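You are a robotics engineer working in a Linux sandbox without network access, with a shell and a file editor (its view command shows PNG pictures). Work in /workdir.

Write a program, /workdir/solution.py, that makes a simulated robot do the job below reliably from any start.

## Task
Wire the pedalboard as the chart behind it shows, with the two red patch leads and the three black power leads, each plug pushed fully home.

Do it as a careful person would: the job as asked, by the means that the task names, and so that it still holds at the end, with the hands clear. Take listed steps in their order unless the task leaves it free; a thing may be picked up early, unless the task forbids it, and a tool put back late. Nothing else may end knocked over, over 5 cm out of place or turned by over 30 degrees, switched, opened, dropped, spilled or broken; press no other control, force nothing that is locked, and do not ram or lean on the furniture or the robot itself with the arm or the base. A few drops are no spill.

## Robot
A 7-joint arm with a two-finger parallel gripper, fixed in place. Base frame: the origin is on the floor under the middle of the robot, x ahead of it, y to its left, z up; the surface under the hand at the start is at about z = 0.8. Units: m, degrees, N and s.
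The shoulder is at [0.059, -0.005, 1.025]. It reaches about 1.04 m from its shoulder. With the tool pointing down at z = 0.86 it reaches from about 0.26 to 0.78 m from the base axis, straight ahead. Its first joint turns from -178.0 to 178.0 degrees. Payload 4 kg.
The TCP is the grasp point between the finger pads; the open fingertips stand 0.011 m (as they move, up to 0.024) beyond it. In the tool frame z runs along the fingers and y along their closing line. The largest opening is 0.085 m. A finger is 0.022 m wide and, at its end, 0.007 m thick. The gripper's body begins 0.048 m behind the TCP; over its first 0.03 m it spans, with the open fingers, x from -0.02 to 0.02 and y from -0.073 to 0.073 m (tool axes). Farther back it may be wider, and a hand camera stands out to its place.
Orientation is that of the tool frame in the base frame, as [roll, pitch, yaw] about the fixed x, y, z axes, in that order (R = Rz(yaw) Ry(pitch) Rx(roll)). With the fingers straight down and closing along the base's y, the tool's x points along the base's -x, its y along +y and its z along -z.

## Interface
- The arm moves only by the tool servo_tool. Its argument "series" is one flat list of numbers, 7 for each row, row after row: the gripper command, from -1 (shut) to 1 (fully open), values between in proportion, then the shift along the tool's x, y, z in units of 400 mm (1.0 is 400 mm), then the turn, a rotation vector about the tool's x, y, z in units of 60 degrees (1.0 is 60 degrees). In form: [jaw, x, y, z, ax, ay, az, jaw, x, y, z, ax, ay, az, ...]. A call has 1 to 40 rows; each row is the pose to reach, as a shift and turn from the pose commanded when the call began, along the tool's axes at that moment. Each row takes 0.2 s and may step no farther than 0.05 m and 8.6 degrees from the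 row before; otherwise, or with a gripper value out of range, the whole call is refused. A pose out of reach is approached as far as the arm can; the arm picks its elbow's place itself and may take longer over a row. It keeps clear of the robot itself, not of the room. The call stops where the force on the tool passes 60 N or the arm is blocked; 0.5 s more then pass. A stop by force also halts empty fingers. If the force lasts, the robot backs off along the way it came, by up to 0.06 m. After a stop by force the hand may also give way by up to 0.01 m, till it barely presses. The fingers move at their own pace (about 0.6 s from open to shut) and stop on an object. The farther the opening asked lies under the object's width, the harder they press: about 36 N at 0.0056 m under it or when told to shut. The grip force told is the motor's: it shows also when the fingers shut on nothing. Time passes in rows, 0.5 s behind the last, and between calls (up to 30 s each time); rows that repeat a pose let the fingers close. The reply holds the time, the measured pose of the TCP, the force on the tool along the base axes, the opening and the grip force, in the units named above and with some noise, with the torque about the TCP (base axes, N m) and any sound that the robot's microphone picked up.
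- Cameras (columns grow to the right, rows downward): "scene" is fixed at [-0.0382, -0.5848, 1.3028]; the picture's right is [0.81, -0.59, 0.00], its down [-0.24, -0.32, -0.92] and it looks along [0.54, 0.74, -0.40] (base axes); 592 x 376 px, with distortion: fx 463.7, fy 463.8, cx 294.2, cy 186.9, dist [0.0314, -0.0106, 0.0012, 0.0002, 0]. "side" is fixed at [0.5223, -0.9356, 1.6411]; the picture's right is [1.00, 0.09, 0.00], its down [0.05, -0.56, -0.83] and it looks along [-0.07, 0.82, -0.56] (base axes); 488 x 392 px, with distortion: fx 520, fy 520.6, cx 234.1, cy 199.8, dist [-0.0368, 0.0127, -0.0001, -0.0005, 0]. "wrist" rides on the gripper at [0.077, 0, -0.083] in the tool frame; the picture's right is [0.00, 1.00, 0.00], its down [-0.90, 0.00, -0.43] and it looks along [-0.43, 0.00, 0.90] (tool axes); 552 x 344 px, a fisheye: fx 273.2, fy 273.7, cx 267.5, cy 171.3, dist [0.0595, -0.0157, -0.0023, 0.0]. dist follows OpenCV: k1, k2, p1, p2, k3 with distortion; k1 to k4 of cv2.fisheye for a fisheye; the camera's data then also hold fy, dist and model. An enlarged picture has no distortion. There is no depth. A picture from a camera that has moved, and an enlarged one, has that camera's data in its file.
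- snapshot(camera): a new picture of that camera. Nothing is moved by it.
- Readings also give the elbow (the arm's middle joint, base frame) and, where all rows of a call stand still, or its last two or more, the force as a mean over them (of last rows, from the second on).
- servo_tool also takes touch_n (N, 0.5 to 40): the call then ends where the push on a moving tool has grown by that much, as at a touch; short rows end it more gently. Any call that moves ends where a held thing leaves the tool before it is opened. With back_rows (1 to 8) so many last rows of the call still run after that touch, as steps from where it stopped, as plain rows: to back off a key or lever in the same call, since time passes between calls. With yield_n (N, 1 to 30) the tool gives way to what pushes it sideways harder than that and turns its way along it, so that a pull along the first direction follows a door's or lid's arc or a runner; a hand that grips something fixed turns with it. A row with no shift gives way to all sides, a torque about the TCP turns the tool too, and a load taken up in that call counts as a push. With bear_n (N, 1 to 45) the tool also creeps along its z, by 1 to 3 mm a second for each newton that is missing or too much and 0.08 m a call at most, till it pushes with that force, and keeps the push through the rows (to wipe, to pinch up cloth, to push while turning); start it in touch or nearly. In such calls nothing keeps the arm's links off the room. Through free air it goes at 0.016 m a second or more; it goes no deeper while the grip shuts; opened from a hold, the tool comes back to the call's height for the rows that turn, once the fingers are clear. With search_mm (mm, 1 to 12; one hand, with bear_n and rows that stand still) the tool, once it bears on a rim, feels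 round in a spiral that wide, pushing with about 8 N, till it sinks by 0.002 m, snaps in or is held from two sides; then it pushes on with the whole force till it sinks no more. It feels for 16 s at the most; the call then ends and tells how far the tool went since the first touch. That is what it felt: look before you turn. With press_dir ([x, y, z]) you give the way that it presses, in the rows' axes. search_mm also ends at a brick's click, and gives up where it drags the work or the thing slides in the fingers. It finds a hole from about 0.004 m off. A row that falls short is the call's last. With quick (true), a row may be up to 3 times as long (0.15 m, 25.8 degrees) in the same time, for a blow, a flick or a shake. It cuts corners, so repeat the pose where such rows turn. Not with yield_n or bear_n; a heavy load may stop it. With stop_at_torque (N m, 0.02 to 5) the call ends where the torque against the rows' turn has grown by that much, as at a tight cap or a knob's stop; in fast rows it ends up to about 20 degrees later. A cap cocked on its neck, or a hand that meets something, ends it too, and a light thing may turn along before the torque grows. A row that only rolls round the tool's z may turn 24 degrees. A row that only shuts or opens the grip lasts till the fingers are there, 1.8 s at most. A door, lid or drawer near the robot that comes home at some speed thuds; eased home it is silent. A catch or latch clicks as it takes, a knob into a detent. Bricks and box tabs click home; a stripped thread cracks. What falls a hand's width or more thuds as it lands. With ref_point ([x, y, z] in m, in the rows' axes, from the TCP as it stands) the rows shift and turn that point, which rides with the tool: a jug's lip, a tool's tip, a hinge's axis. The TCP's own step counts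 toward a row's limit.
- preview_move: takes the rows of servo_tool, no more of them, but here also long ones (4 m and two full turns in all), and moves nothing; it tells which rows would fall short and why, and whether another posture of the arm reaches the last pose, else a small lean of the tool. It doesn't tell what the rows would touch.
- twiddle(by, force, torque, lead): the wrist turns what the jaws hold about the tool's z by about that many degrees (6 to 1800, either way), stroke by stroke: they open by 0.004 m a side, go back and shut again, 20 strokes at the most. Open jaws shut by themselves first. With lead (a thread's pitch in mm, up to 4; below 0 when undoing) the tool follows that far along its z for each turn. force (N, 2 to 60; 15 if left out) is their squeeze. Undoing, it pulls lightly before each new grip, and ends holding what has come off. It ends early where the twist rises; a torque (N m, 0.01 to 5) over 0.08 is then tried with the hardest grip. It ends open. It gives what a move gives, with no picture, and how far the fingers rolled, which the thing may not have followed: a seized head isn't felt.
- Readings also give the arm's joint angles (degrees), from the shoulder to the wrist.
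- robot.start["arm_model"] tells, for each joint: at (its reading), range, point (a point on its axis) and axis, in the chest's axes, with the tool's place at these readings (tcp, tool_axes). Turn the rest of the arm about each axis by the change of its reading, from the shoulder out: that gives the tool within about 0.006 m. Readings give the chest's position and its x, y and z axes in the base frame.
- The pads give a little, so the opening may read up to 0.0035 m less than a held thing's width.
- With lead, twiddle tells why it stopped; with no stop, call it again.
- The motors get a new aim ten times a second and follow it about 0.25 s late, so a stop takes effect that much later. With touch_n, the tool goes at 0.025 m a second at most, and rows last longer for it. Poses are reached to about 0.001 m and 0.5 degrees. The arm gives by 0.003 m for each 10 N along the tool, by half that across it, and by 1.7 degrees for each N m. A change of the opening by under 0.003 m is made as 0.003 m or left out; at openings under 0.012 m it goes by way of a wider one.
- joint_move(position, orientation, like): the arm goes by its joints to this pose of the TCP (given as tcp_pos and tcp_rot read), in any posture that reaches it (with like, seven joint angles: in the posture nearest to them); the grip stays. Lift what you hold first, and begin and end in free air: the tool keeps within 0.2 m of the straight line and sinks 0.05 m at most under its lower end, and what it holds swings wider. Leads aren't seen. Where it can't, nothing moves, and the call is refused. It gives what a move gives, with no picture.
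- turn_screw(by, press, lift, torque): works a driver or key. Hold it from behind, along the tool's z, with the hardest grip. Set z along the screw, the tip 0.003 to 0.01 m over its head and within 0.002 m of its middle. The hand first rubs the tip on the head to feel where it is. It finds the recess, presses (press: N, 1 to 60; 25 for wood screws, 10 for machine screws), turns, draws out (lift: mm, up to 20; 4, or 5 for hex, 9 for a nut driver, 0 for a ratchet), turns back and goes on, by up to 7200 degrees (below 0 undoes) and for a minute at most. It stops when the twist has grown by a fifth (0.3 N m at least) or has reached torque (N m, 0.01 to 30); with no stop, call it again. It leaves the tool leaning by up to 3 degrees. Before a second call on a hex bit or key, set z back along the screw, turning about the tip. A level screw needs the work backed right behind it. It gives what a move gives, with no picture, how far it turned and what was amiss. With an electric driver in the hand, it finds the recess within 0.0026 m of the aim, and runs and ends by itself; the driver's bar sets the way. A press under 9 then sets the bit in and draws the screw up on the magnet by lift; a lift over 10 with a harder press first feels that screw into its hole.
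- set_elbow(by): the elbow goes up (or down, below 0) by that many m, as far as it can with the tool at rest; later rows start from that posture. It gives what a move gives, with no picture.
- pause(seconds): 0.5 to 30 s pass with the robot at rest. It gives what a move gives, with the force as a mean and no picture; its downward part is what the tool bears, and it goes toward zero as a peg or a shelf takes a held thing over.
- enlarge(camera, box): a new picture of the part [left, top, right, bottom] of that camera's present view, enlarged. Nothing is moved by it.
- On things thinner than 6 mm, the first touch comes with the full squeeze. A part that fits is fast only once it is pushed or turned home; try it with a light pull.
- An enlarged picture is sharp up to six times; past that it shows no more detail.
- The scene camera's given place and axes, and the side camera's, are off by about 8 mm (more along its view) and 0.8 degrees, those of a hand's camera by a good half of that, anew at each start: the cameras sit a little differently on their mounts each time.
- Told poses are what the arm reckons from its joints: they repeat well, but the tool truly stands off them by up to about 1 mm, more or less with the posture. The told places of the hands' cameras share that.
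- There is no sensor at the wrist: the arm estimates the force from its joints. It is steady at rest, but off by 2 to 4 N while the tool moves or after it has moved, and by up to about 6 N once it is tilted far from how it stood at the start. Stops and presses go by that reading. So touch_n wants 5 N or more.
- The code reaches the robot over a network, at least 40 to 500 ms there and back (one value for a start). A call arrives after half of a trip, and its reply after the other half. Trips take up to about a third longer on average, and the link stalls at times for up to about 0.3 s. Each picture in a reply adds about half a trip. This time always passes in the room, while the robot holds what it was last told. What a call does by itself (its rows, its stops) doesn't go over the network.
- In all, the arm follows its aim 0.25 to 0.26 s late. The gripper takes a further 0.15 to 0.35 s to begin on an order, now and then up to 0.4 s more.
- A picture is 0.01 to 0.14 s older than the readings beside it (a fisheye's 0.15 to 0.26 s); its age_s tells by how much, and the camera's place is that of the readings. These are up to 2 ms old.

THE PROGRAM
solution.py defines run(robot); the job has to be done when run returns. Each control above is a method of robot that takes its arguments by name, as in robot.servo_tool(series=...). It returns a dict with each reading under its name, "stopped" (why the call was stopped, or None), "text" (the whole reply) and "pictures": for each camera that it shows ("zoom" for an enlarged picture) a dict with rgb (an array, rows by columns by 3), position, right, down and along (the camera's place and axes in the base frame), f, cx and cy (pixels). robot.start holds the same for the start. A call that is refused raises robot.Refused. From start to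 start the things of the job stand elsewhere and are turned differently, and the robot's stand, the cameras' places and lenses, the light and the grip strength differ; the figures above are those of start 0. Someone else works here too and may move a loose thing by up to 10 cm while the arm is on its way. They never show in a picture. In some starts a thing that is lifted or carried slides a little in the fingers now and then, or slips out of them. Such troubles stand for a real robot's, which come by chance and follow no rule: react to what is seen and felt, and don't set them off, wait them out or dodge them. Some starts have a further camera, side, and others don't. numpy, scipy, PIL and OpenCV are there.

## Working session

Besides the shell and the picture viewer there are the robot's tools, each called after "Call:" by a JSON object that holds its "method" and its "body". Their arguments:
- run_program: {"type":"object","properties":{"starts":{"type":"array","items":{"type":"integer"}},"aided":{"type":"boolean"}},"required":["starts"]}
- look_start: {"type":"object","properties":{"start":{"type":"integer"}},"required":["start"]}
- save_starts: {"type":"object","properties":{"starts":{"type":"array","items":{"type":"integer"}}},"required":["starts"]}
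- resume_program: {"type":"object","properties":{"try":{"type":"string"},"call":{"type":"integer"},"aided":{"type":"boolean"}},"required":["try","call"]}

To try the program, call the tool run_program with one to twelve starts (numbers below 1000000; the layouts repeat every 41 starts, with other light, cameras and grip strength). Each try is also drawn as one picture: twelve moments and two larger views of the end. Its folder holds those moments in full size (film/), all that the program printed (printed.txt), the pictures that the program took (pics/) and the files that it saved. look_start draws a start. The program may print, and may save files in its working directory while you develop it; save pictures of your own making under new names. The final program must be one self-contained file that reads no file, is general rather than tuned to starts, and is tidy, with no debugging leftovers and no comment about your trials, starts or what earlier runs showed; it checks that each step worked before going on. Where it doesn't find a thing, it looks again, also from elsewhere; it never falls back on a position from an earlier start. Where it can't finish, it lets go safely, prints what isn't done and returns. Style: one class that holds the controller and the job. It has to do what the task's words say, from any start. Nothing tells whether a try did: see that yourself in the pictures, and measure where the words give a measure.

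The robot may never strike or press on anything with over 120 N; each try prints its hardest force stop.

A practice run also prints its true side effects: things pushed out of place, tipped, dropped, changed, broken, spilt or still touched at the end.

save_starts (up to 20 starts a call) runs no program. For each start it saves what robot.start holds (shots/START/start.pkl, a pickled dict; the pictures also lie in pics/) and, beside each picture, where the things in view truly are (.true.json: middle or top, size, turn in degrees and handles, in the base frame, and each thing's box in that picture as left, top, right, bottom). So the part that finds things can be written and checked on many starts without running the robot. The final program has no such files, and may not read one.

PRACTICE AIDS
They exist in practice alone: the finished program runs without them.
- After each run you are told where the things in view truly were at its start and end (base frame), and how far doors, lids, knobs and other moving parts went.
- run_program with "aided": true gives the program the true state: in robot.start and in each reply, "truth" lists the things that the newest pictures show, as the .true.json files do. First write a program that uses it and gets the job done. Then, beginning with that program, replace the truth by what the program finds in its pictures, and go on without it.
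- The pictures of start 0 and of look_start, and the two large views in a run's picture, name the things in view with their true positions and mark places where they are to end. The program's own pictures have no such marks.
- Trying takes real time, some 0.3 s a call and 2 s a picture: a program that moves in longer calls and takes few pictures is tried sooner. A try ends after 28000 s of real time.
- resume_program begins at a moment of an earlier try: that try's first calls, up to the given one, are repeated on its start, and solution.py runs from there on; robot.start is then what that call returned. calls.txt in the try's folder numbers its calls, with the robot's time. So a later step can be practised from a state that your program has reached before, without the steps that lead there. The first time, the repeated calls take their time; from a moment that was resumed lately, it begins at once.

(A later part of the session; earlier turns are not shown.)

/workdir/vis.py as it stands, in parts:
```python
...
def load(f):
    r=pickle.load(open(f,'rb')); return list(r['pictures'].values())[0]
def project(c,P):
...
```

View /workdir/tmp/m1.png

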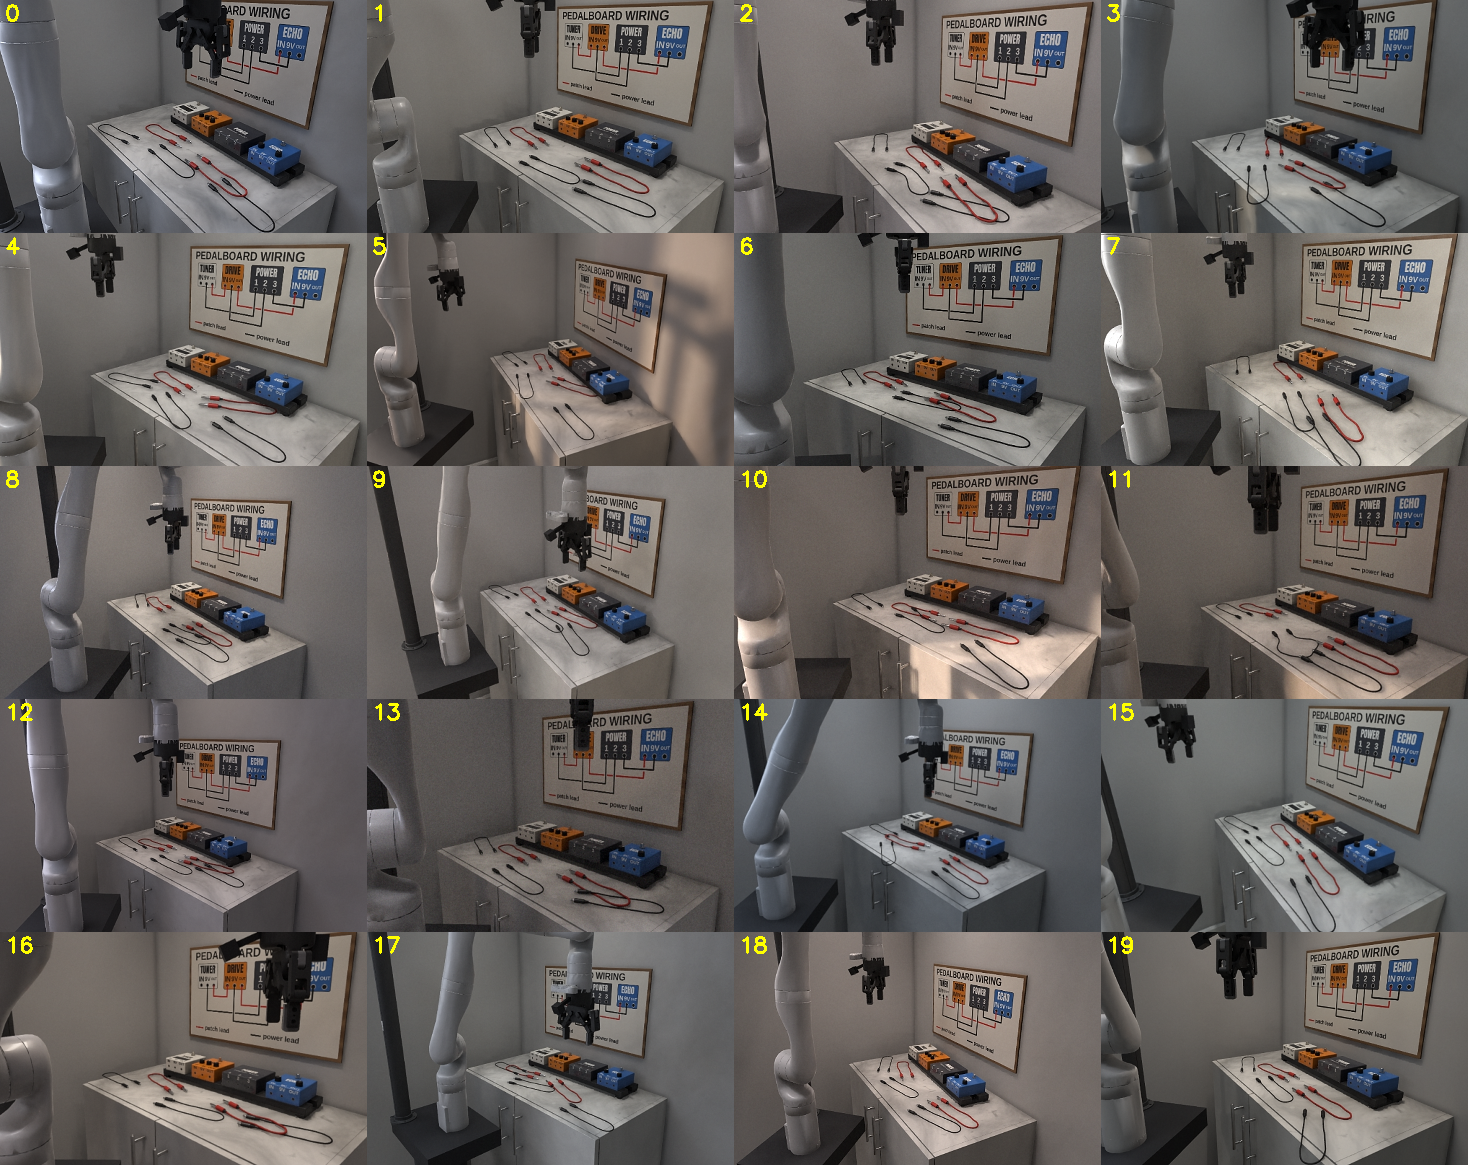

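View /workdir/tmp/m2.png

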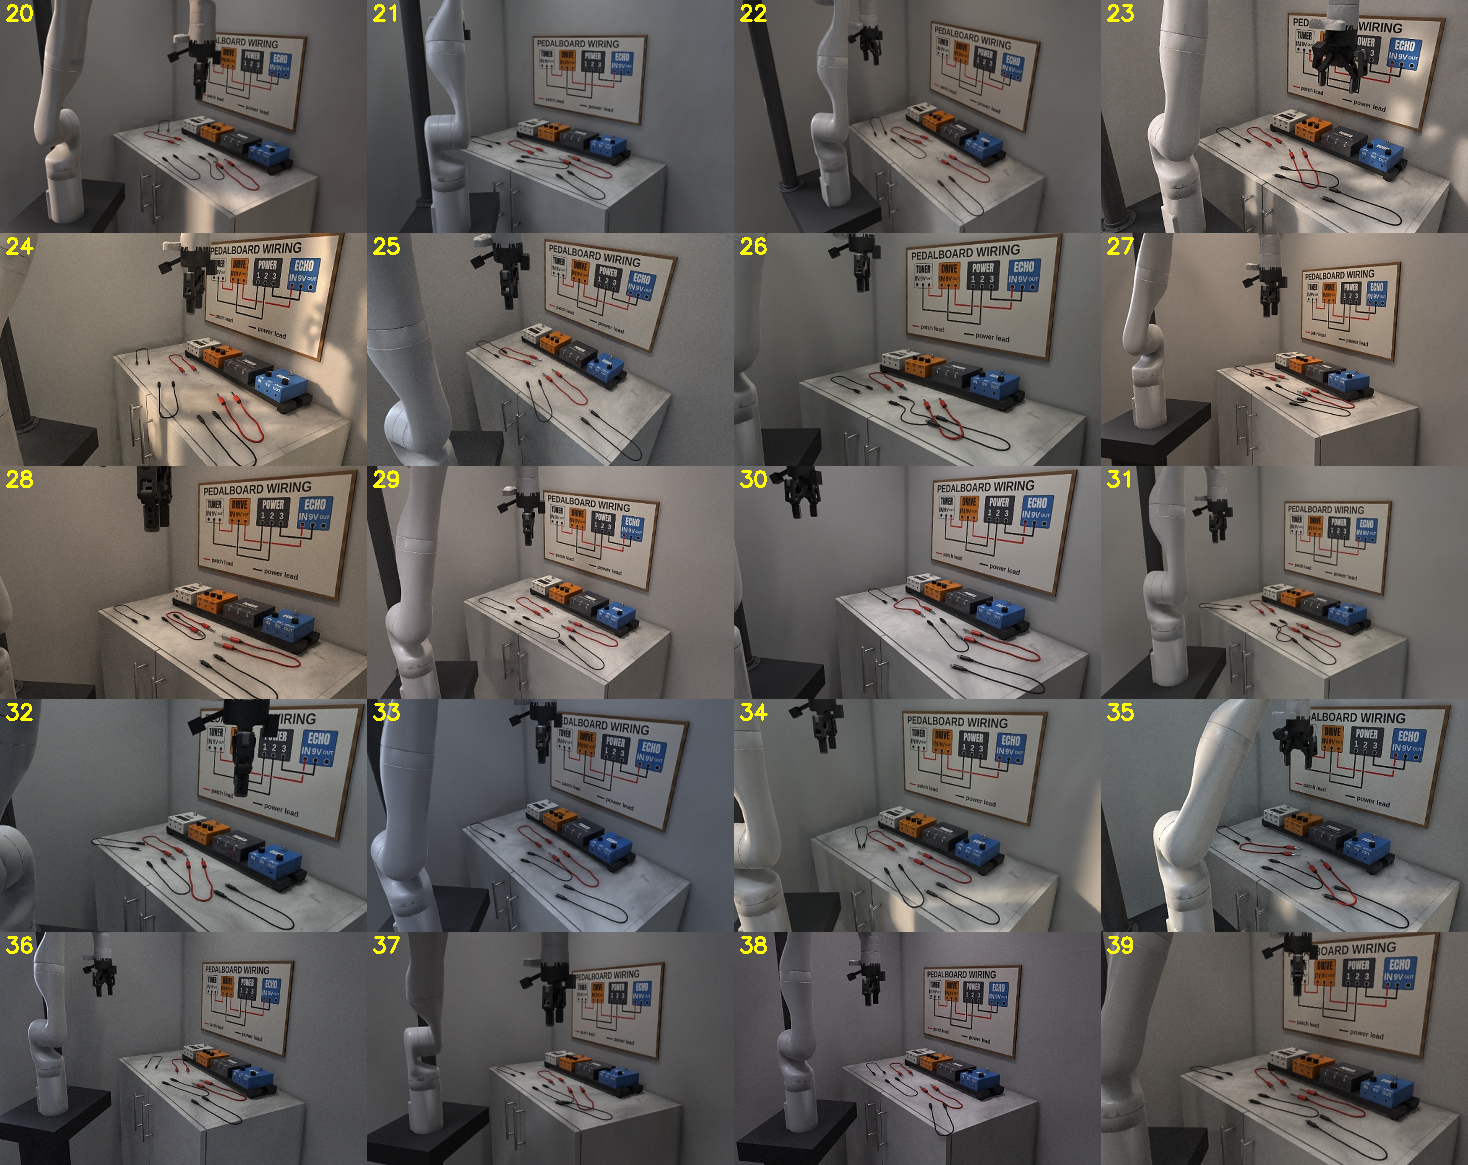

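```bash
cd /workdir; cat > geo.py <<'E'
import pickle,json,numpy as np
np.set_printoptions(precision=3,suppress=True,linewidth=200)
for s in range(40):
    d=pickle.load(open(f'shots/{s}/start.pkl','rb'))
    t=json.load(open(f'shots/{s}/pics/000_scene.true.json'))
    if s==0: print(json.dumps(t)[:900]); print(d['arm_model'])
    th=t if isinstance(t,list) else t['things']
    b=[x for x in th if 'pedalboard' in x['name']][0]
    k=[k for k in b if k in('middle','top','position','center')][0]
    yaw=b.get('turn',b.get('yaw'))+90
    n=np.array([np.cos(np.radians(yaw)),np.sin(np.radians(yaw)),0]);l=np.array([-n[1],n[0],0])
    sh=np.array(d['arm_model']['point'][0])+d['chest position']
    c=np.array(b[k])
    print(s,round(yaw,1),'face dist %.3f lat %.3f z %.3f'%((c-sh)@n-.059,(c-sh)@l,c[2]),'sh',np.array(d['arm_model']['point'][1])+d['chest position'],np.round(d['joint angles']),np.array(d['tcp_pos']))
E
python3 geo.py
```

```text
{"time_s": 0.0, "things": [{"name": "red patch lead", "centre": [0.482, 0.27, 0.803], "corners": [[0.497, 0.338, 0.803], [0.456, 0.331, 0.803], [0.467, 0.184, 0.807], [0.514, 0.189, 0.807]], "top_z": 0.807, "box": [235, 200, 288, 226]}, {"name": "patch plug", "centre": [0.47, 0.152, 0.807], "size": [0.014, 0.014, 0.07], "yaw": 105.0, "tilt": 90, "foot_top_z": [0.8, 0.814], "box": [271, 225, 293, 239]}, {"name": "patch plug", "centre": [0.518, 0.156, 0.807], "size": [0.014, 0.014, 0.07], "yaw": 175.0, "tilt": 90, "foot_top_z": [0.8, 0.814], "box": [287, 218, 310, 231]}, {"name": "red patch lead", "centre": [0.461, -0.103, 0.804], "corners": [[0.486, -0.019, 0.807], [0.437, -0.018, 0.807], [0.443, -0.172, 0.806], [0.473, -0.175, 0.805]], "top_z": 0.807, "box": [320, 264, 399, 318]}, {"name": "patch plug", "centre": [0.438, 0.015, 0.807], "size":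 [0.014, 0.014, 0.07], "yaw": 178.0, "tilt": 
{'at': [-15.55, 0.53, 4.56, 88.09, -0.27, 91.4, -159.95], 'range': [[-175.0, 175.0], [-126.0, 126.0], [-175.0, 175.0], [2.0, 145.0], [-175.0, 175.0], [-117.0, 117.0], [-175.0, 175.0]], 'point': [[0.06, 0.0, -0.1284], [0.0586, -0.0052, 0.0], [0.0587, -0.0118, 0.2104], [0.0628, -0.0064, 0.4207], [0.2606, -0.072, 0.4258], [0.3601, -0.1082, 0.4283], [0.3604, -0.1074, 0.2609]], 'axis': [[0.0, 0.0, 1.0], [0.268, 0.9634, 0.0], [-0.0089, 0.0025, -1.0], [0.3437, 0.9391, -0.0007], [-0.9388, 0.3436, -0.0242], [0.3436, 0.9391, 0.0039], [-0.0011, -0.0038, 1.0]], 'slides': [False, False, False, False, False, False, False], 'tcp': [0.3606, -0.1069, 0.1188], 'tool_axes': [[-1.0, 0.0008, -0.0011], [0.0008, 1.0, 0.0038], [0.0011, 0.0038, -1.0]]}Traceback (most recent call last):
  File "/workdir/geo.py", line 9, in <module>
    k=[k for k in b if k in('middle','top','position','center')][0]
      ~~~~~~~~~~~~~~~~~~~~~~~~~~~~~~~~~~~~~~~~~~~~~~~~~~~~~~~~~~^^^
IndexError: list index out of range
```

```bash
cd /workdir; sed -i "s/k=\[k for k in b.*/k='centre'/; s/if s==0: print.*//" geo.py; python3 geo.py; python3 -c "
import json
t=json.load(open('shots/1/pics/000_scene.true.json'))
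for x in t['things']: print(x)
"
```

```text
0 -1.0 face dist 0.499 lat 0.063 z 0.845 sh [ 0.058 -0.005  1.025] [ -16.    0.    5.   88.   -0.   91. -160.] [ 0.36  -0.107  1.144]
{'name': 'red patch lead', 'centre': [0.268, 0.468, 0.803], 'corners': [[0.213, 0.506, 0.803], [0.301, 0.387, 0.807], [0.339, 0.417, 0.807], [0.244, 0.533, 0.803]], 'top_z': 0.807, 'box': [230, 205, 276, 229]}
{'name': 'patch plug', 'centre': [0.321, 0.361, 0.807], 'size': [0.014, 0.014, 0.07], 'yaw': 138.0, 'tilt': 90, 'foot_top_z': [0.8, 0.814], 'box': [258, 226, 276, 240]}
{'name': 'patch plug', 'centre': [0.359, 0.391, 0.807], 'size': [0.014, 0.014, 0.07], 'yaw': -152.0, 'tilt': 90, 'foot_top_z': [0.8, 0.814], 'box': [276, 222, 294, 234]}
{'name': 'red patch lead', 'centre': [0.6, 0.155, 0.803], 'corners': [[0.551, 0.228, 0.807], [0.52, 0.192, 0.807], [0.641, 0.096, 0.802], [0.662, 0.117, 0.802]], 'top_z': 0.807, 'box': [364, 265, 456, 313]}
{'name': 'patch plug', 'centre': [0.495, 0.213, 0.807], 'size': [0.014, 0.014, 0.07], 'yaw': -148.0, 'tilt': 90, 'foot_top_z': [0.8, 0.814], 'box': [334, 262, 365, 277]}
{'name': 'patch plug', 'centre': [0.526, 0.25, 0.807], 'size': [0.014, 0.014, 0.07], 'yaw': -156.0, 'tilt': 90, 'foot_top_z': [0.8, 0.814], 'box': [350, 253, 380, 269]}
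{'name': 'black power lead', 'centre': [0.159, 0.457, 0.802], 'corners': [[0.11, 0.51, 0.802], [0.182, 0.367, 0.806], [0.224, 0.39, 0.806], [0.139, 0.53, 0.802]], 'top_z': 0.806, 'box': [188, 205, 225, 231]}
{'name': 'power plug', 'centre': [0.192, 0.35, 0.805], 'size': [0.011, 0.011, 0.044], 'yaw': -162.0, 'tilt': 90, 'foot_top_z': [0.8, 0.811], 'box': [203, 230, 211, 239]}
{'name': 'power plug', 'centre': [0.234, 0.373, 0.805], 'size': [0.011, 0.011, 0.044], 'yaw': 50.0, 'tilt': 90, 'foot_top_z': [0.8, 0.811], 'box': [224, 226, 232, 235]}
{'name': 'black power lead', 'centre': [0.414, 0.184, 0.802], 'corners': [[0.355, 0.255, 0.806], [0.327, 0.216, 0.806], [0.464, 0.127, 0.802], [0.482, 0.153, 0.802]], 'top_z': 0.806, 'box': [260, 256, 343, 298]}
{'name': 'power plug', 'centre': [0.311, 0.227, 0.805], 'size': [0.011, 0.011, 0.044], 'yaw': -133.0, 'tilt': 90, 'foot_top_z': [0.8, 0.811], 'box': [244, 259, 262, 268]}
{'name': 'power plug', 'centre': [0.339, 0.266, 0.805], 'size': [0.011, 0.011, 0.044], 'yaw': 77.0, 'tilt': 90, 'foot_top_z': [0.8, 0.811], 'box': [261, 250, 279, 259]}
{'name': 'black power lead', 'centre': [0.585, 0.056, 0.802], 'corners': [[0.52, 0.122, 0.806], [0.496, 0.08, 0.806], [0.639, 0.003, 0.802], [0.654, 0.031, 0.802]], 'top_z': 0.806, 'box': [353, 297, 466, 351]}
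{'name': 'power plug', 'centre': [0.479, 0.09, 0.805], 'size': [0.011, 0.011, 0.044], 'yaw': -129.0, 'tilt': 90, 'foot_top_z': [0.8, 0.811], 'box': [330, 302, 355, 314]}
{'name': 'power plug', 'centre': [0.503, 0.132, 0.805], 'size': [0.011, 0.011, 0.044], 'yaw': 82.0, 'tilt': 90, 'foot_top_z': [0.8, 0.811], 'box': [343, 289, 368, 300]}Traceback (most recent call last):
  File "/workdir/geo.py", line 8, in <module>
    b=[x for x in th if 'pedalboard' in x['name']][0]
      ~~~~~~~~~~~~~~~~~~~~~~~~~~~~~~~~~~~~~~~~~~~~^^^
IndexError: list index out of range
```

```bash
cd /workdir; cat > geo.py <<'E'
import pickle,json,glob,numpy as np
np.set_printoptions(precision=3,suppress=True,linewidth=200)
def board(s):
    for f in glob.glob(f'shots/{s}/pics/*.true.json'):
        for x in json.load(open(f))['things']:
            if 'pedalboard' in x['name']: return x
if __name__=='__main__':
  for s in range(40):
    d=pickle.load(open(f'shots/{s}/start.pkl','rb'))
    b=board(s)
    if b is None: print(s,'none',np.round(d['joint angles']),np.array(d['tcp_pos']),np.array(d['arm_model']['point'][1])+d['chest position']); continue
    yaw=b['yaw']+90
    n=np.array([np.cos(np.radians(yaw)),np.sin(np.radians(yaw)),0]);l=np.array([-n[1],n[0],0])
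    sh=np.array(d['arm_model']['point'][0])+d['chest position']
    c=np.array(b['centre'])
    print(s,round(yaw,1),'face %.3f lat %.3f z %.3f'%((c-sh)@n-.059,(c-sh)@l,c[2]),'sh',np.array(d['arm_model']['point'][1])+d['chest position'],np.round(d['joint angles']),np.array(d['tcp_pos']))
E
python3 geo.py
```

```text
0 -1.0 face 0.499 lat 0.063 z 0.845 sh [ 0.058 -0.005  1.025] [ -16.    0.    5.   88.   -0.   91. -160.] [ 0.36  -0.107  1.144]
1 none [-51.  14. -89.  83.  14.  97. 144.] [0.362 0.105 1.164] [ 0.056 -0.003  1.025]
2 45.0 face 0.544 lat -0.025 z 0.845 sh [ 0.064 -0.004  1.025] [ 45.   2.  -1.  87.   0.  90. 134.] [0.289 0.241 1.138]
3 none [ -12.   11.   29.   80.   -5.   91. -139.] [ 0.38  -0.223  1.133] [ 0.059 -0.005  1.025]
4 none [ 73.   6.  -1.  83.   0.  91. 106.] [0.156 0.342 1.14 ] [ 0.065 -0.002  1.025]
5 none [98.  9. -0. 85.  0. 86. 82.] [0.003 0.376 1.109] [0.065 0.001 1.025]
6 45.0 face 0.581 lat 0.060 z 0.845 sh [ 0.064 -0.004  1.025] [ 44.   2.  -1.  87.   0.  90. 135.] [0.294 0.235 1.137]
7 46.0 face 0.554 lat -0.065 z 0.845 sh [ 0.065 -0.002  1.025] [ 63.   4.  -1.  90.   0.  86. 116.] [0.212 0.31  1.112]
8 43.0 face 0.540 lat 0.099 z 0.845 sh [ 0.065 -0.003  1.025] [ 59.  15.   5.  79.  -1.  86. 126.] [0.302 0.346 1.103]
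9 1.0 face 0.489 lat -0.057 z 0.845 sh [ 0.059 -0.005  1.025] [ -10.   14.   31.   84.   -7.   84. -140.] [ 0.404 -0.22   1.091]
10 none [ 23.   2. -11.  83.   0.  95. 146.] [0.329 0.182 1.165] [ 0.062 -0.005  1.025]
11 none [110. -28.  70.  91.  27.  98. 142.] [0.376 0.018 1.137] [0.065 0.002 1.025]
12 none [ 15.   1. -12.  90.   0.  89. 152.] [0.345 0.149 1.131] [ 0.061 -0.005  1.025]
13 none [115. -17.  77.  85.  17.  98. 144.] [0.367 0.084 1.167] [0.065 0.002 1.025]
14 47.0 face 0.637 lat -0.038 z 0.845 sh [ 0.06  -0.005  1.025] [ -1.  27. -38.  66.  16.  92. 147.] [0.506 0.167 1.105]
15 none [91.  8. -1. 83.  0. 89. 88.] [0.049 0.373 1.125] [0.065 0.    1.025]
16 none [-38.  22. -64.  83.  20.  87. 155.] [0.458 0.035 1.094] [ 0.057 -0.004  1.025]
17 none [ -52.   15.    1.   83.   -0.   82. -126.] [ 0.313 -0.337  1.077] [ 0.056 -0.003  1.025]
18 40.0 face 0.535 lat 0.191 z 0.845 sh [ 0.065 -0.001  1.025] [ 75.   5.   6.  78.  -1.  97. 110.] [0.178 0.331 1.173]
19 none [110. -27.  71.  93.  26.  96. 141.] [0.376 0.027 1.127] [0.065 0.002 1.025]
20 none [-22.  19. -55.  78.  15.  90. 149.] [0.447 0.11  1.119] [ 0.058 -0.005  1.025]
21 none [97.  9. -0. 74.  0. 97. 83.] [0.012 0.376 1.169] [0.065 0.001 1.025]
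22 none [ 43.  15.   0.  72.  -0.  92. 138.] [0.373 0.288 1.133] [ 0.064 -0.004  1.025]
23 0.0 face 0.495 lat -0.060 z 0.845 sh [ 0.059 -0.005  1.025] [  -6.   13.   31.   81.   -7.   88. -144.] [ 0.415 -0.198  1.112]
24 46.0 face 0.667 lat 0.047 z 0.845 sh [ 0.064 -0.004  1.025] [ 43.  26.   1.  65.  -0.  89. 138.] [0.425 0.339 1.087]
25 none [ 65.   5.   2.  78.  -0.  98. 117.] [0.213 0.31  1.176] [ 0.065 -0.002  1.025]
26 46.0 face 0.561 lat -0.044 z 0.845 sh [ 0.065 -0.003  1.025] [ 60.  13.   2.  76.  -0.  90. 122.] [0.275 0.352 1.127]
27 44.0 face 0.584 lat -0.039 z 0.845 sh [ 0.059 -0.005  1.025] [ -6.  17. -43.  81.  12.  87. 143.] [0.425 0.174 1.103]
28 none [114. -24.  72.  85.  23. 101. 142.] [0.373 0.05  1.168] [0.065 0.002 1.025]
29 42.0 face 0.638 lat 0.046 z 0.845 sh [ 0.064 -0.004  1.025] [ 43.  14.  -1.  67.   0.  99. 136.] [0.359 0.287 1.171]
30 none [90.  8.  0. 79. -0. 93. 90.] [0.061 0.371 1.148] [0.065 0.    1.025]
31 none [82.  7.  0. 85.  0. 88. 98.] [0.109 0.36  1.125] [ 0.065 -0.001  1.025]
32 none [ -4.  17. -42.  77.  11.  90. 143.] [0.423 0.18  1.122] [ 0.06  -0.005  1.025]
33 43.0 face 0.551 lat 0.103 z 0.845 sh [ 0.064 -0.004  1.025] [ 49.  16.   0.  64.  -0.  99. 131.] [0.34  0.323 1.17 ]
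34 none [ 84.   6.   9.  77.  -1.  97. 105.] [0.146 0.346 1.173] [ 0.065 -0.001  1.025]
35 -1.0 face 0.485 lat 0.103 z 0.845 sh [ 0.059 -0.005  1.025] [ -9.  30. -46.  66.  21.  92. 148.] [0.527 0.131 1.094]
36 none [88.  7.  0. 83.  0. 89. 92.] [0.069 0.369 1.129] [ 0.065 -0.     1.025]
37 none [133. -41.  85.  80.  42. 101. 140.] [0.487 0.011 1.101] [0.064 0.004 1.025]
38 43.0 face 0.545 lat -0.011 z 0.845 sh [ 0.065 -0.002  1.025] [ 63.   4.  -0.  86.   0.  89. 116.] [0.213 0.31  1.132]
39 43.0 face 0.551 lat -0.032 z 0.845 sh [ 0.064 -0.004  1.025] [ 41.  21.   0.  67.  -0.  92. 139.] [0.412 0.307 1.117]
```

```bash
mkdir -p /workdir/src; cd /workdir; cat > t_coarse.py <<'E'
import pickle,numpy as np,cv2
from geo import board
from vis import project
np.set_printoptions(precision=3,suppress=True,linewidth=200)
def rect(c,z,lo,n,res):
    g=np.stack(np.meshgrid(lo[0]+np.arange(n[0])*res,lo[1]+np.arange(n[1])*res,[z],indexing='xy'),-1)[:,:,0]
    m=project(c,g).astype(np.float32)
    m[(g-c['position'])@np.array(c['along'])<0.05]=-1
    return cv2.remap(c['rgb'],m[...,0],m[...,1],cv2.INTER_LINEAR),g
def coarse(c):
    im,g=rect(c,0.865,(-1,-1),(500,500),0.004)
    h,s,v=cv2.split(cv2.cvtColor(im,cv2.COLOR_RGB2HSV))
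    out=[]
    for m in ((h>=100)&(h<=120)&(s>130)&(v>25),(h>=8)&(h<=22)&(s>150)&(v>35)):
        m=cv2.morphologyEx(m.astype(np.uint8),cv2.MORPH_CLOSE,np.ones((5,5)))
        m=cv2.morphologyEx(m,cv2.MORPH_OPEN,np.ones((5,5)))
        n,lab,st,ce=cv2.connectedComponentsWithStats(m)
        out.append([(ce[i]*0.004-1,st[i,4]*0.004**2) for i in range(1,n) if 0.003<st[i,4]*0.004**2<0.04])
    best=None
    for b,ab in out[0]:
        for o,ao in out[1]:
            e=abs(np.linalg.norm(o-b)-0.274)
            if best is None or e<best[0]: best=(e,b,o,ab,ao)
    return best,[len(x) for x in out]
for s in range(40):
    d=pickle.load(open(f'shots/{s}/start.pkl','rb')); b=board(s)
    for cam in ('scene','side'):
        if cam not in d['pictures']: continue
        r,n=coarse(d['pictures'][cam])
        if r is None: print(s,cam,None,n); continue
        e,bl,o,ab,ao=r; l=(o-bl)/np.linalg.norm(o-bl); nn=np.array([l[1],-l[0]])
        c=(o+bl)/2+0.062*l
        sh=np.array([0.06,0])
        print(s,cam,n,'e %.3f area %.4f %.4f'%(e,ab,ao),'yaw %.1f'%np.degrees(np.arctan2(nn[1],nn[0])),'face %.3f lat %.3f'%((c-sh)@nn-0.059,(c-sh)@l), '' if b is None else ('true',b['yaw']+90,(c-b['centre'][:2])@nn,(c-b['centre'][:2])@l).__repr__().replace('np.float64',''))
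E
python3 t_coarse.py | sed -E 's/([0-9]\.[0-9]{3})[0-9]+/\1/g'
```

```text
0 scene [1, 1] e 0.010 area 0.019 0.019 yaw -1.1 face 0.486 lat 0.057 ('true', -1.0, (-0.012), (-0.006))
0 side [1, 1] e 0.005 area 0.014 0.013 yaw -0.6 face 0.490 lat 0.047 ('true', -1.0, (-0.009), (-0.011))
1 scene [1, 1] e 0.006 area 0.018 0.023 yaw 47.5 face 0.554 lat -0.063 
1 side [2, 1] e 0.001 area 0.014 0.016 yaw 49.4 face 0.531 lat -0.110 
2 scene [1, 1] e 0.002 area 0.019 0.018 yaw 44.8 face 0.524 lat -0.045 ('true', 45.0, (-0.020), (-0.022))
2 side [2, 2] e 0.003 area 0.009 0.013 yaw 46.7 face 0.533 lat -0.043 ('true', 45.0, (-0.010), (-0.000))
3 scene [1, 1] e 0.002 area 0.023 0.019 yaw 1.4 face 0.471 lat 0.040 
3 side [1, 2] e 0.005 area 0.011 0.012 yaw 6.5 face 0.447 lat -0.002 
4 scene [1, 1] e 0.008 area 0.014 0.019 yaw 45.7 face 0.567 lat -0.020 
4 side [2, 2] e 0.008 area 0.014 0.014 yaw 45.2 face 0.620 lat 0.011 
5 scene [1, 1] e 0.003 area 0.012 0.017 yaw 48.3 face 0.655 lat 0.041 
5 side [1, 1] e 0.000 area 0.010 0.017 yaw 48.2 face 0.647 lat 0.039 
6 scene [1, 1] e 0.003 area 0.017 0.024 yaw 41.8 face 0.580 lat 0.100 ('true', 45.0, (0.002), (0.004))
6 side [1, 1] e 0.006 area 0.010 0.015 yaw 47.6 face 0.567 lat 0.033 ('true', 45.0, (-0.016), (0.001))
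7 scene [1, 1] e 0.000 area 0.015 0.021 yaw 44.5 face 0.539 lat -0.078 ('true', 46.0, (-0.016), (-0.029))
7 side [1, 1] e 0.011 area 0.013 0.017 yaw 46.4 face 0.548 lat -0.065 ('true', 46.0, (-0.004), (0.003))
8 scene [1, 1] e 0.021 area 0.019 0.020 yaw 44.4 face 0.541 lat 0.082 ('true', 43.0, (-0.001), (-0.002))
8 side [2, 2] e 0.002 area 0.010 0.014 yaw 44.4 face 0.552 lat 0.094 ('true', 43.0, (0.009), (0.009))
9 scene [1, 1] e 0.017 area 0.019 0.020 yaw 0.7 face 0.512 lat -0.045 ('true', 1.0, (0.022), (0.008))
9 side [1, 2] e 0.025 area 0.007 0.012 yaw -0.4 face 0.488 lat -0.032 ('true', 1.0, (-0.002), (0.010))
10 scene [1, 1] e 0.003 area 0.004 0.027 yaw 53.2 face 0.618 lat -0.095 
10 side [2, 2] e 0.005 area 0.010 0.016 yaw 51.4 face 0.579 lat -0.075 
11 scene [1, 1] e 0.006 area 0.013 0.022 yaw 46.0 face 0.564 lat -0.009 
11 side [1, 1] e 0.001 area 0.008 0.017 yaw 49.4 face 0.594 lat -0.038 
12 scene [1, 1] e 0.008 area 0.019 0.020 yaw 43.5 face 0.570 lat 0.157 
12 side [2, 1] e 0.008 area 0.013 0.013 yaw 42.4 face 0.589 lat 0.167 
13 scene [1, 1] e 0.001 area 0.018 0.021 yaw 46.8 face 0.517 lat 0.110 
13 side [2, 2] e 0.001 area 0.010 0.012 yaw 48.7 face 0.549 lat 0.090 
14 scene [1, 1] e 0.003 area 0.021 0.019 yaw 47.5 face 0.583 lat -0.052 ('true', 47.0, (-0.053), (-0.007))
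14 side [2, 1] e 0.000 area 0.012 0.013 yaw 47.6 face 0.635 lat -0.047 ('true', 47.0, (-0.001), (-0.001))
15 scene [1, 1] e 0.017 area 0.019 0.019 yaw 42.5 face 0.648 lat 0.095 
15 side [2, 1] e 0.000 area 0.009 0.016 yaw 49.7 face 0.636 lat 0.009 
16 scene [2, 1] e 0.002 area 0.005 0.027 yaw 54.8 face 0.595 lat 0.003 
16 side [2, 2] e 0.004 area 0.009 0.014 yaw 49.7 face 0.604 lat 0.044 
17 scene [1, 1] e 0.006 area 0.019 0.021 yaw 2.0 face 0.448 lat -0.112 
17 side [1, 1] e 0.020 area 0.009 0.004 yaw 15.7 face 0.393 lat -0.211 
18 scene [1, 1] e 0.010 area 0.012 0.017 yaw 42.8 face 0.540 lat 0.147 ('true', 40.0, (-0.003), (-0.014))
18 side [2, 2] e 0.005 area 0.010 0.013 yaw 41.3 face 0.527 lat 0.185 ('true', 40.0, (-0.012), (0.007))
19 scene [1, 1] e 0.016 area 0.019 0.022 yaw 44.0 face 0.595 lat -0.021 
19 side None [0, 1]
20 scene [1, 1] e 0.021 area 0.020 0.022 yaw 44.1 face 0.604 lat 0.012 
20 side [1, 1] e 0.011 area 0.011 0.006 yaw 55.8 face 0.564 lat -0.120 
21 scene [1, 1] e 0.004 area 0.022 0.021 yaw 45.7 face 0.516 lat 0.053 
21 side [2, 2] e 0.002 area 0.009 0.014 yaw 48.0 face 0.561 lat 0.063 
22 scene [1, 1] e 0.004 area 0.016 0.019 yaw 1.4 face 0.463 lat -0.001 
22 side [2, 2] e 0.001 area 0.012 0.014 yaw 1.8 face 0.485 lat 0.006 
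23 scene [1, 1] e 0.007 area 0.011 0.020 yaw -3.8 face 0.455 lat -0.034 ('true', 0.0, (-0.042), (-0.010))
23 side [1, 3] e 0.005 area 0.008 0.004 yaw 12.9 face 0.445 lat -0.185 ('true', 0.0, (-0.022), (-0.002))
24 scene [1, 1] e 0.011 area 0.010 0.022 yaw 42.4 face 0.659 lat 0.086 ('true', 46.0, (-0.003), (-0.006))
24 side [2, 1] e 0.030 area 0.008 0.010 yaw 45.9 face 0.658 lat 0.058 ('true', 46.0, (-0.008), (0.008))
25 scene [1, 1] e 0.008 area 0.013 0.020 yaw 45.1 face 0.607 lat 0.169 
25 side [1, 1] e 0.002 area 0.008 0.019 yaw 51.4 face 0.609 lat 0.094 
26 scene [1, 1] e 0.014 area 0.020 0.025 yaw 43.4 face 0.553 lat -0.002 ('true', 46.0, (-0.008), (0.013))
26 side [2, 2] e 0.008 area 0.010 0.015 yaw 48.0 face 0.558 lat -0.070 ('true', 46.0, (-0.000), (-0.003))
27 scene [1, 1] e 0.072 area 0.011 0.027 yaw 46.2 face 0.602 lat -0.033 ('true', 44.0, (0.018), (0.029))
27 side [1, 1] e 0.003 area 0.008 0.018 yaw 48.8 face 0.578 lat -0.098 ('true', 44.0, (-0.000), (-0.006))
28 scene [1, 1] e 0.014 area 0.005 0.021 yaw 54.9 face 0.598 lat -0.120 
28 side [1, 1] e 0.009 area 0.006 0.020 yaw 50.9 face 0.651 lat -0.033 
29 scene [1, 1] e 0.007 area 0.015 0.022 yaw 42.4 face 0.645 lat 0.043 ('true', 42.0, (0.006), (0.002))
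29 side [1, 2] e 0.008 area 0.009 0.014 yaw 44.3 face 0.632 lat 0.016 ('true', 42.0, (-0.006), (-0.001))
30 scene [1, 1] e 0.001 area 0.020 0.019 yaw 44.9 face 0.630 lat 0.050 
30 side [2, 2] e 0.001 area 0.012 0.013 yaw 45.5 face 0.684 lat 0.073 
31 scene [1, 1] e 0.012 area 0.018 0.023 yaw 46.0 face 0.523 lat 0.008 
31 side [2, 1] e 0.004 area 0.010 0.015 yaw 48.5 face 0.550 lat 0.004 
32 scene [1, 1] e 0.009 area 0.020 0.019 yaw 43.4 face 0.569 lat 0.170 
32 side [1, 1] e 0.005 area 0.008 0.013 yaw 47.7 face 0.609 lat 0.143 
33 scene [1, 1] e 0.002 area 0.019 0.016 yaw 42.6 face 0.539 lat 0.088 ('true', 43.0, (-0.011), (-0.018))
33 side [1, 1] e 0.004 area 0.018 0.016 yaw 42.6 face 0.538 lat 0.107 ('true', 43.0, (-0.012), (-0.000))
34 scene [1, 1] e 0.004 area 0.017 0.018 yaw 46.4 face 0.501 lat -0.004 
34 side [2, 2] e 0.007 area 0.011 0.012 yaw 45.7 face 0.534 lat -0.008 
35 scene [1, 1] e 0.003 area 0.019 0.016 yaw -0.7 face 0.443 lat 0.084 ('true', -1.0, (-0.042), (-0.016))
35 side [1, 1] e 0.005 area 0.013 0.014 yaw -0.2 face 0.467 lat 0.055 ('true', -1.0, (-0.019), (-0.040))
36 scene [1, 1] e 0.036 area 0.027 0.020 yaw 42.6 face 0.613 lat -0.018 
36 side [2, 2] e 0.001 area 0.011 0.013 yaw 44.9 face 0.608 lat -0.090 
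37 scene [1, 1] e 0.033 area 0.029 0.023 yaw 46.8 face 0.606 lat 0.054 
37 side [2, 1] e 0.003 area 0.012 0.013 yaw 48.5 face 0.600 lat 0.008 
38 scene [1, 1] e 0.001 area 0.024 0.018 yaw 44.3 face 0.515 lat -0.060 ('true', 43.0, (-0.029), (-0.035))
38 side [2, 2] e 0.001 area 0.010 0.013 yaw 44.7 face 0.542 lat -0.027 ('true', 43.0, (-0.001), (0.001))
39 scene [1, 1] e 0.012 area 0.018 0.023 yaw 39.5 face 0.553 lat -0.012 ('true', 43.0, (0.001), (-0.017))
39 side [2, 1] e 0.005 area 0.016 0.014 yaw 42.9 face 0.544 lat -0.028 ('true', 43.0, (-0.007), (0.003))
```

```bash
cd /workdir; python3 - <<'E'
from vis import *
c=load('runs/005_start0/chart2.pkl'); print({k:v for k,v in c.items() if k!='rgb'},c['rgb'].shape)
im=rect(c,(0.72,0.45,1.40),(0,-0.001,0),(0,0,-0.001),800,500)
cv2.imwrite('tmp/a.png',np.vstack([im,cv2.resize(c['rgb'],(800,499))])[:,:,::-1])
import glob
for f in glob.glob('runs/00[6-9]*/*.pkl')[:60:6]:
    try:
        c=load(f); print(f,c['rgb'].shape,c['f'],c['cx'],c['cy'],list(c))
    except Exception as e: print(f,e)
E
```

```text
{'position': array([0.3361, 0.0503, 1.1552]), 'right': array([0.0037, 1.    , 0.0028]), 'down': array([ 0.3348, -0.0038,  0.9423]), 'along': array([ 0.9423, -0.0026, -0.3348]), 'f': 273.2, 'cx': 267.5, 'cy': 171.3, 'fy': 273.7, 'dist': array([ 0.0595, -0.0157, -0.0023,  0.    ]), 'model': 'fisheye', 'age_s': 0.241} (344, 552, 3)
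runs/008_start0/al.pkl (344, 552, 3) 273.2 267.5 171.3 ['position', 'right', 'down', 'along', 'f', 'cx', 'cy', 'fy', 'dist', 'model', 'age_s', 'rgb']
runs/008_start0/heldz.pkl (552, 552, 3) 835.4 266.8 4.0 ['position', 'right', 'down', 'along', 'f', 'cx', 'cy', 'age_s', 'rgb']
runs/006_start0/g-0.5.pkl (344, 552, 3) 273.2 267.5 171.3 ['position', 'right', 'down', 'along', 'f', 'cx', 'cy', 'fy', 'dist', 'model', 'age_s', 'rgb']
runs/006_start0/z01.pkl (552, 552, 3) 610.9 268.8 163.0 ['position', 'right', 'down', 'along', 'f', 'cx', 'cy', 'age_s', 'rgb']
runs/006_start0/z12.pkl (552, 552, 3) 610.9 268.8 163.0 ['position', 'right', 'down', 'along', 'f', 'cx', 'cy', 'age_s', 'rgb']
runs/006_start0/z31.pkl (552, 552, 3) 610.9 268.8 163.0 ['position', 'right', 'down', 'along', 'f', 'cx', 'cy', 'age_s', 'rgb']
runs/006_start0/top0.pkl (344, 552, 3) 273.2 267.5 171.3 ['position', 'right', 'down', 'along', 'f', 'cx', 'cy', 'fy', 'dist', 'model', 'age_s', 'rgb']
runs/007_start0/s2.pkl (376, 592, 3) 463.7 294.2 186.9 ['position', 'right', 'down', 'along', 'f', 'cx', 'cy', 'fy', 'dist', 'model', 'age_s', 'rgb']
```

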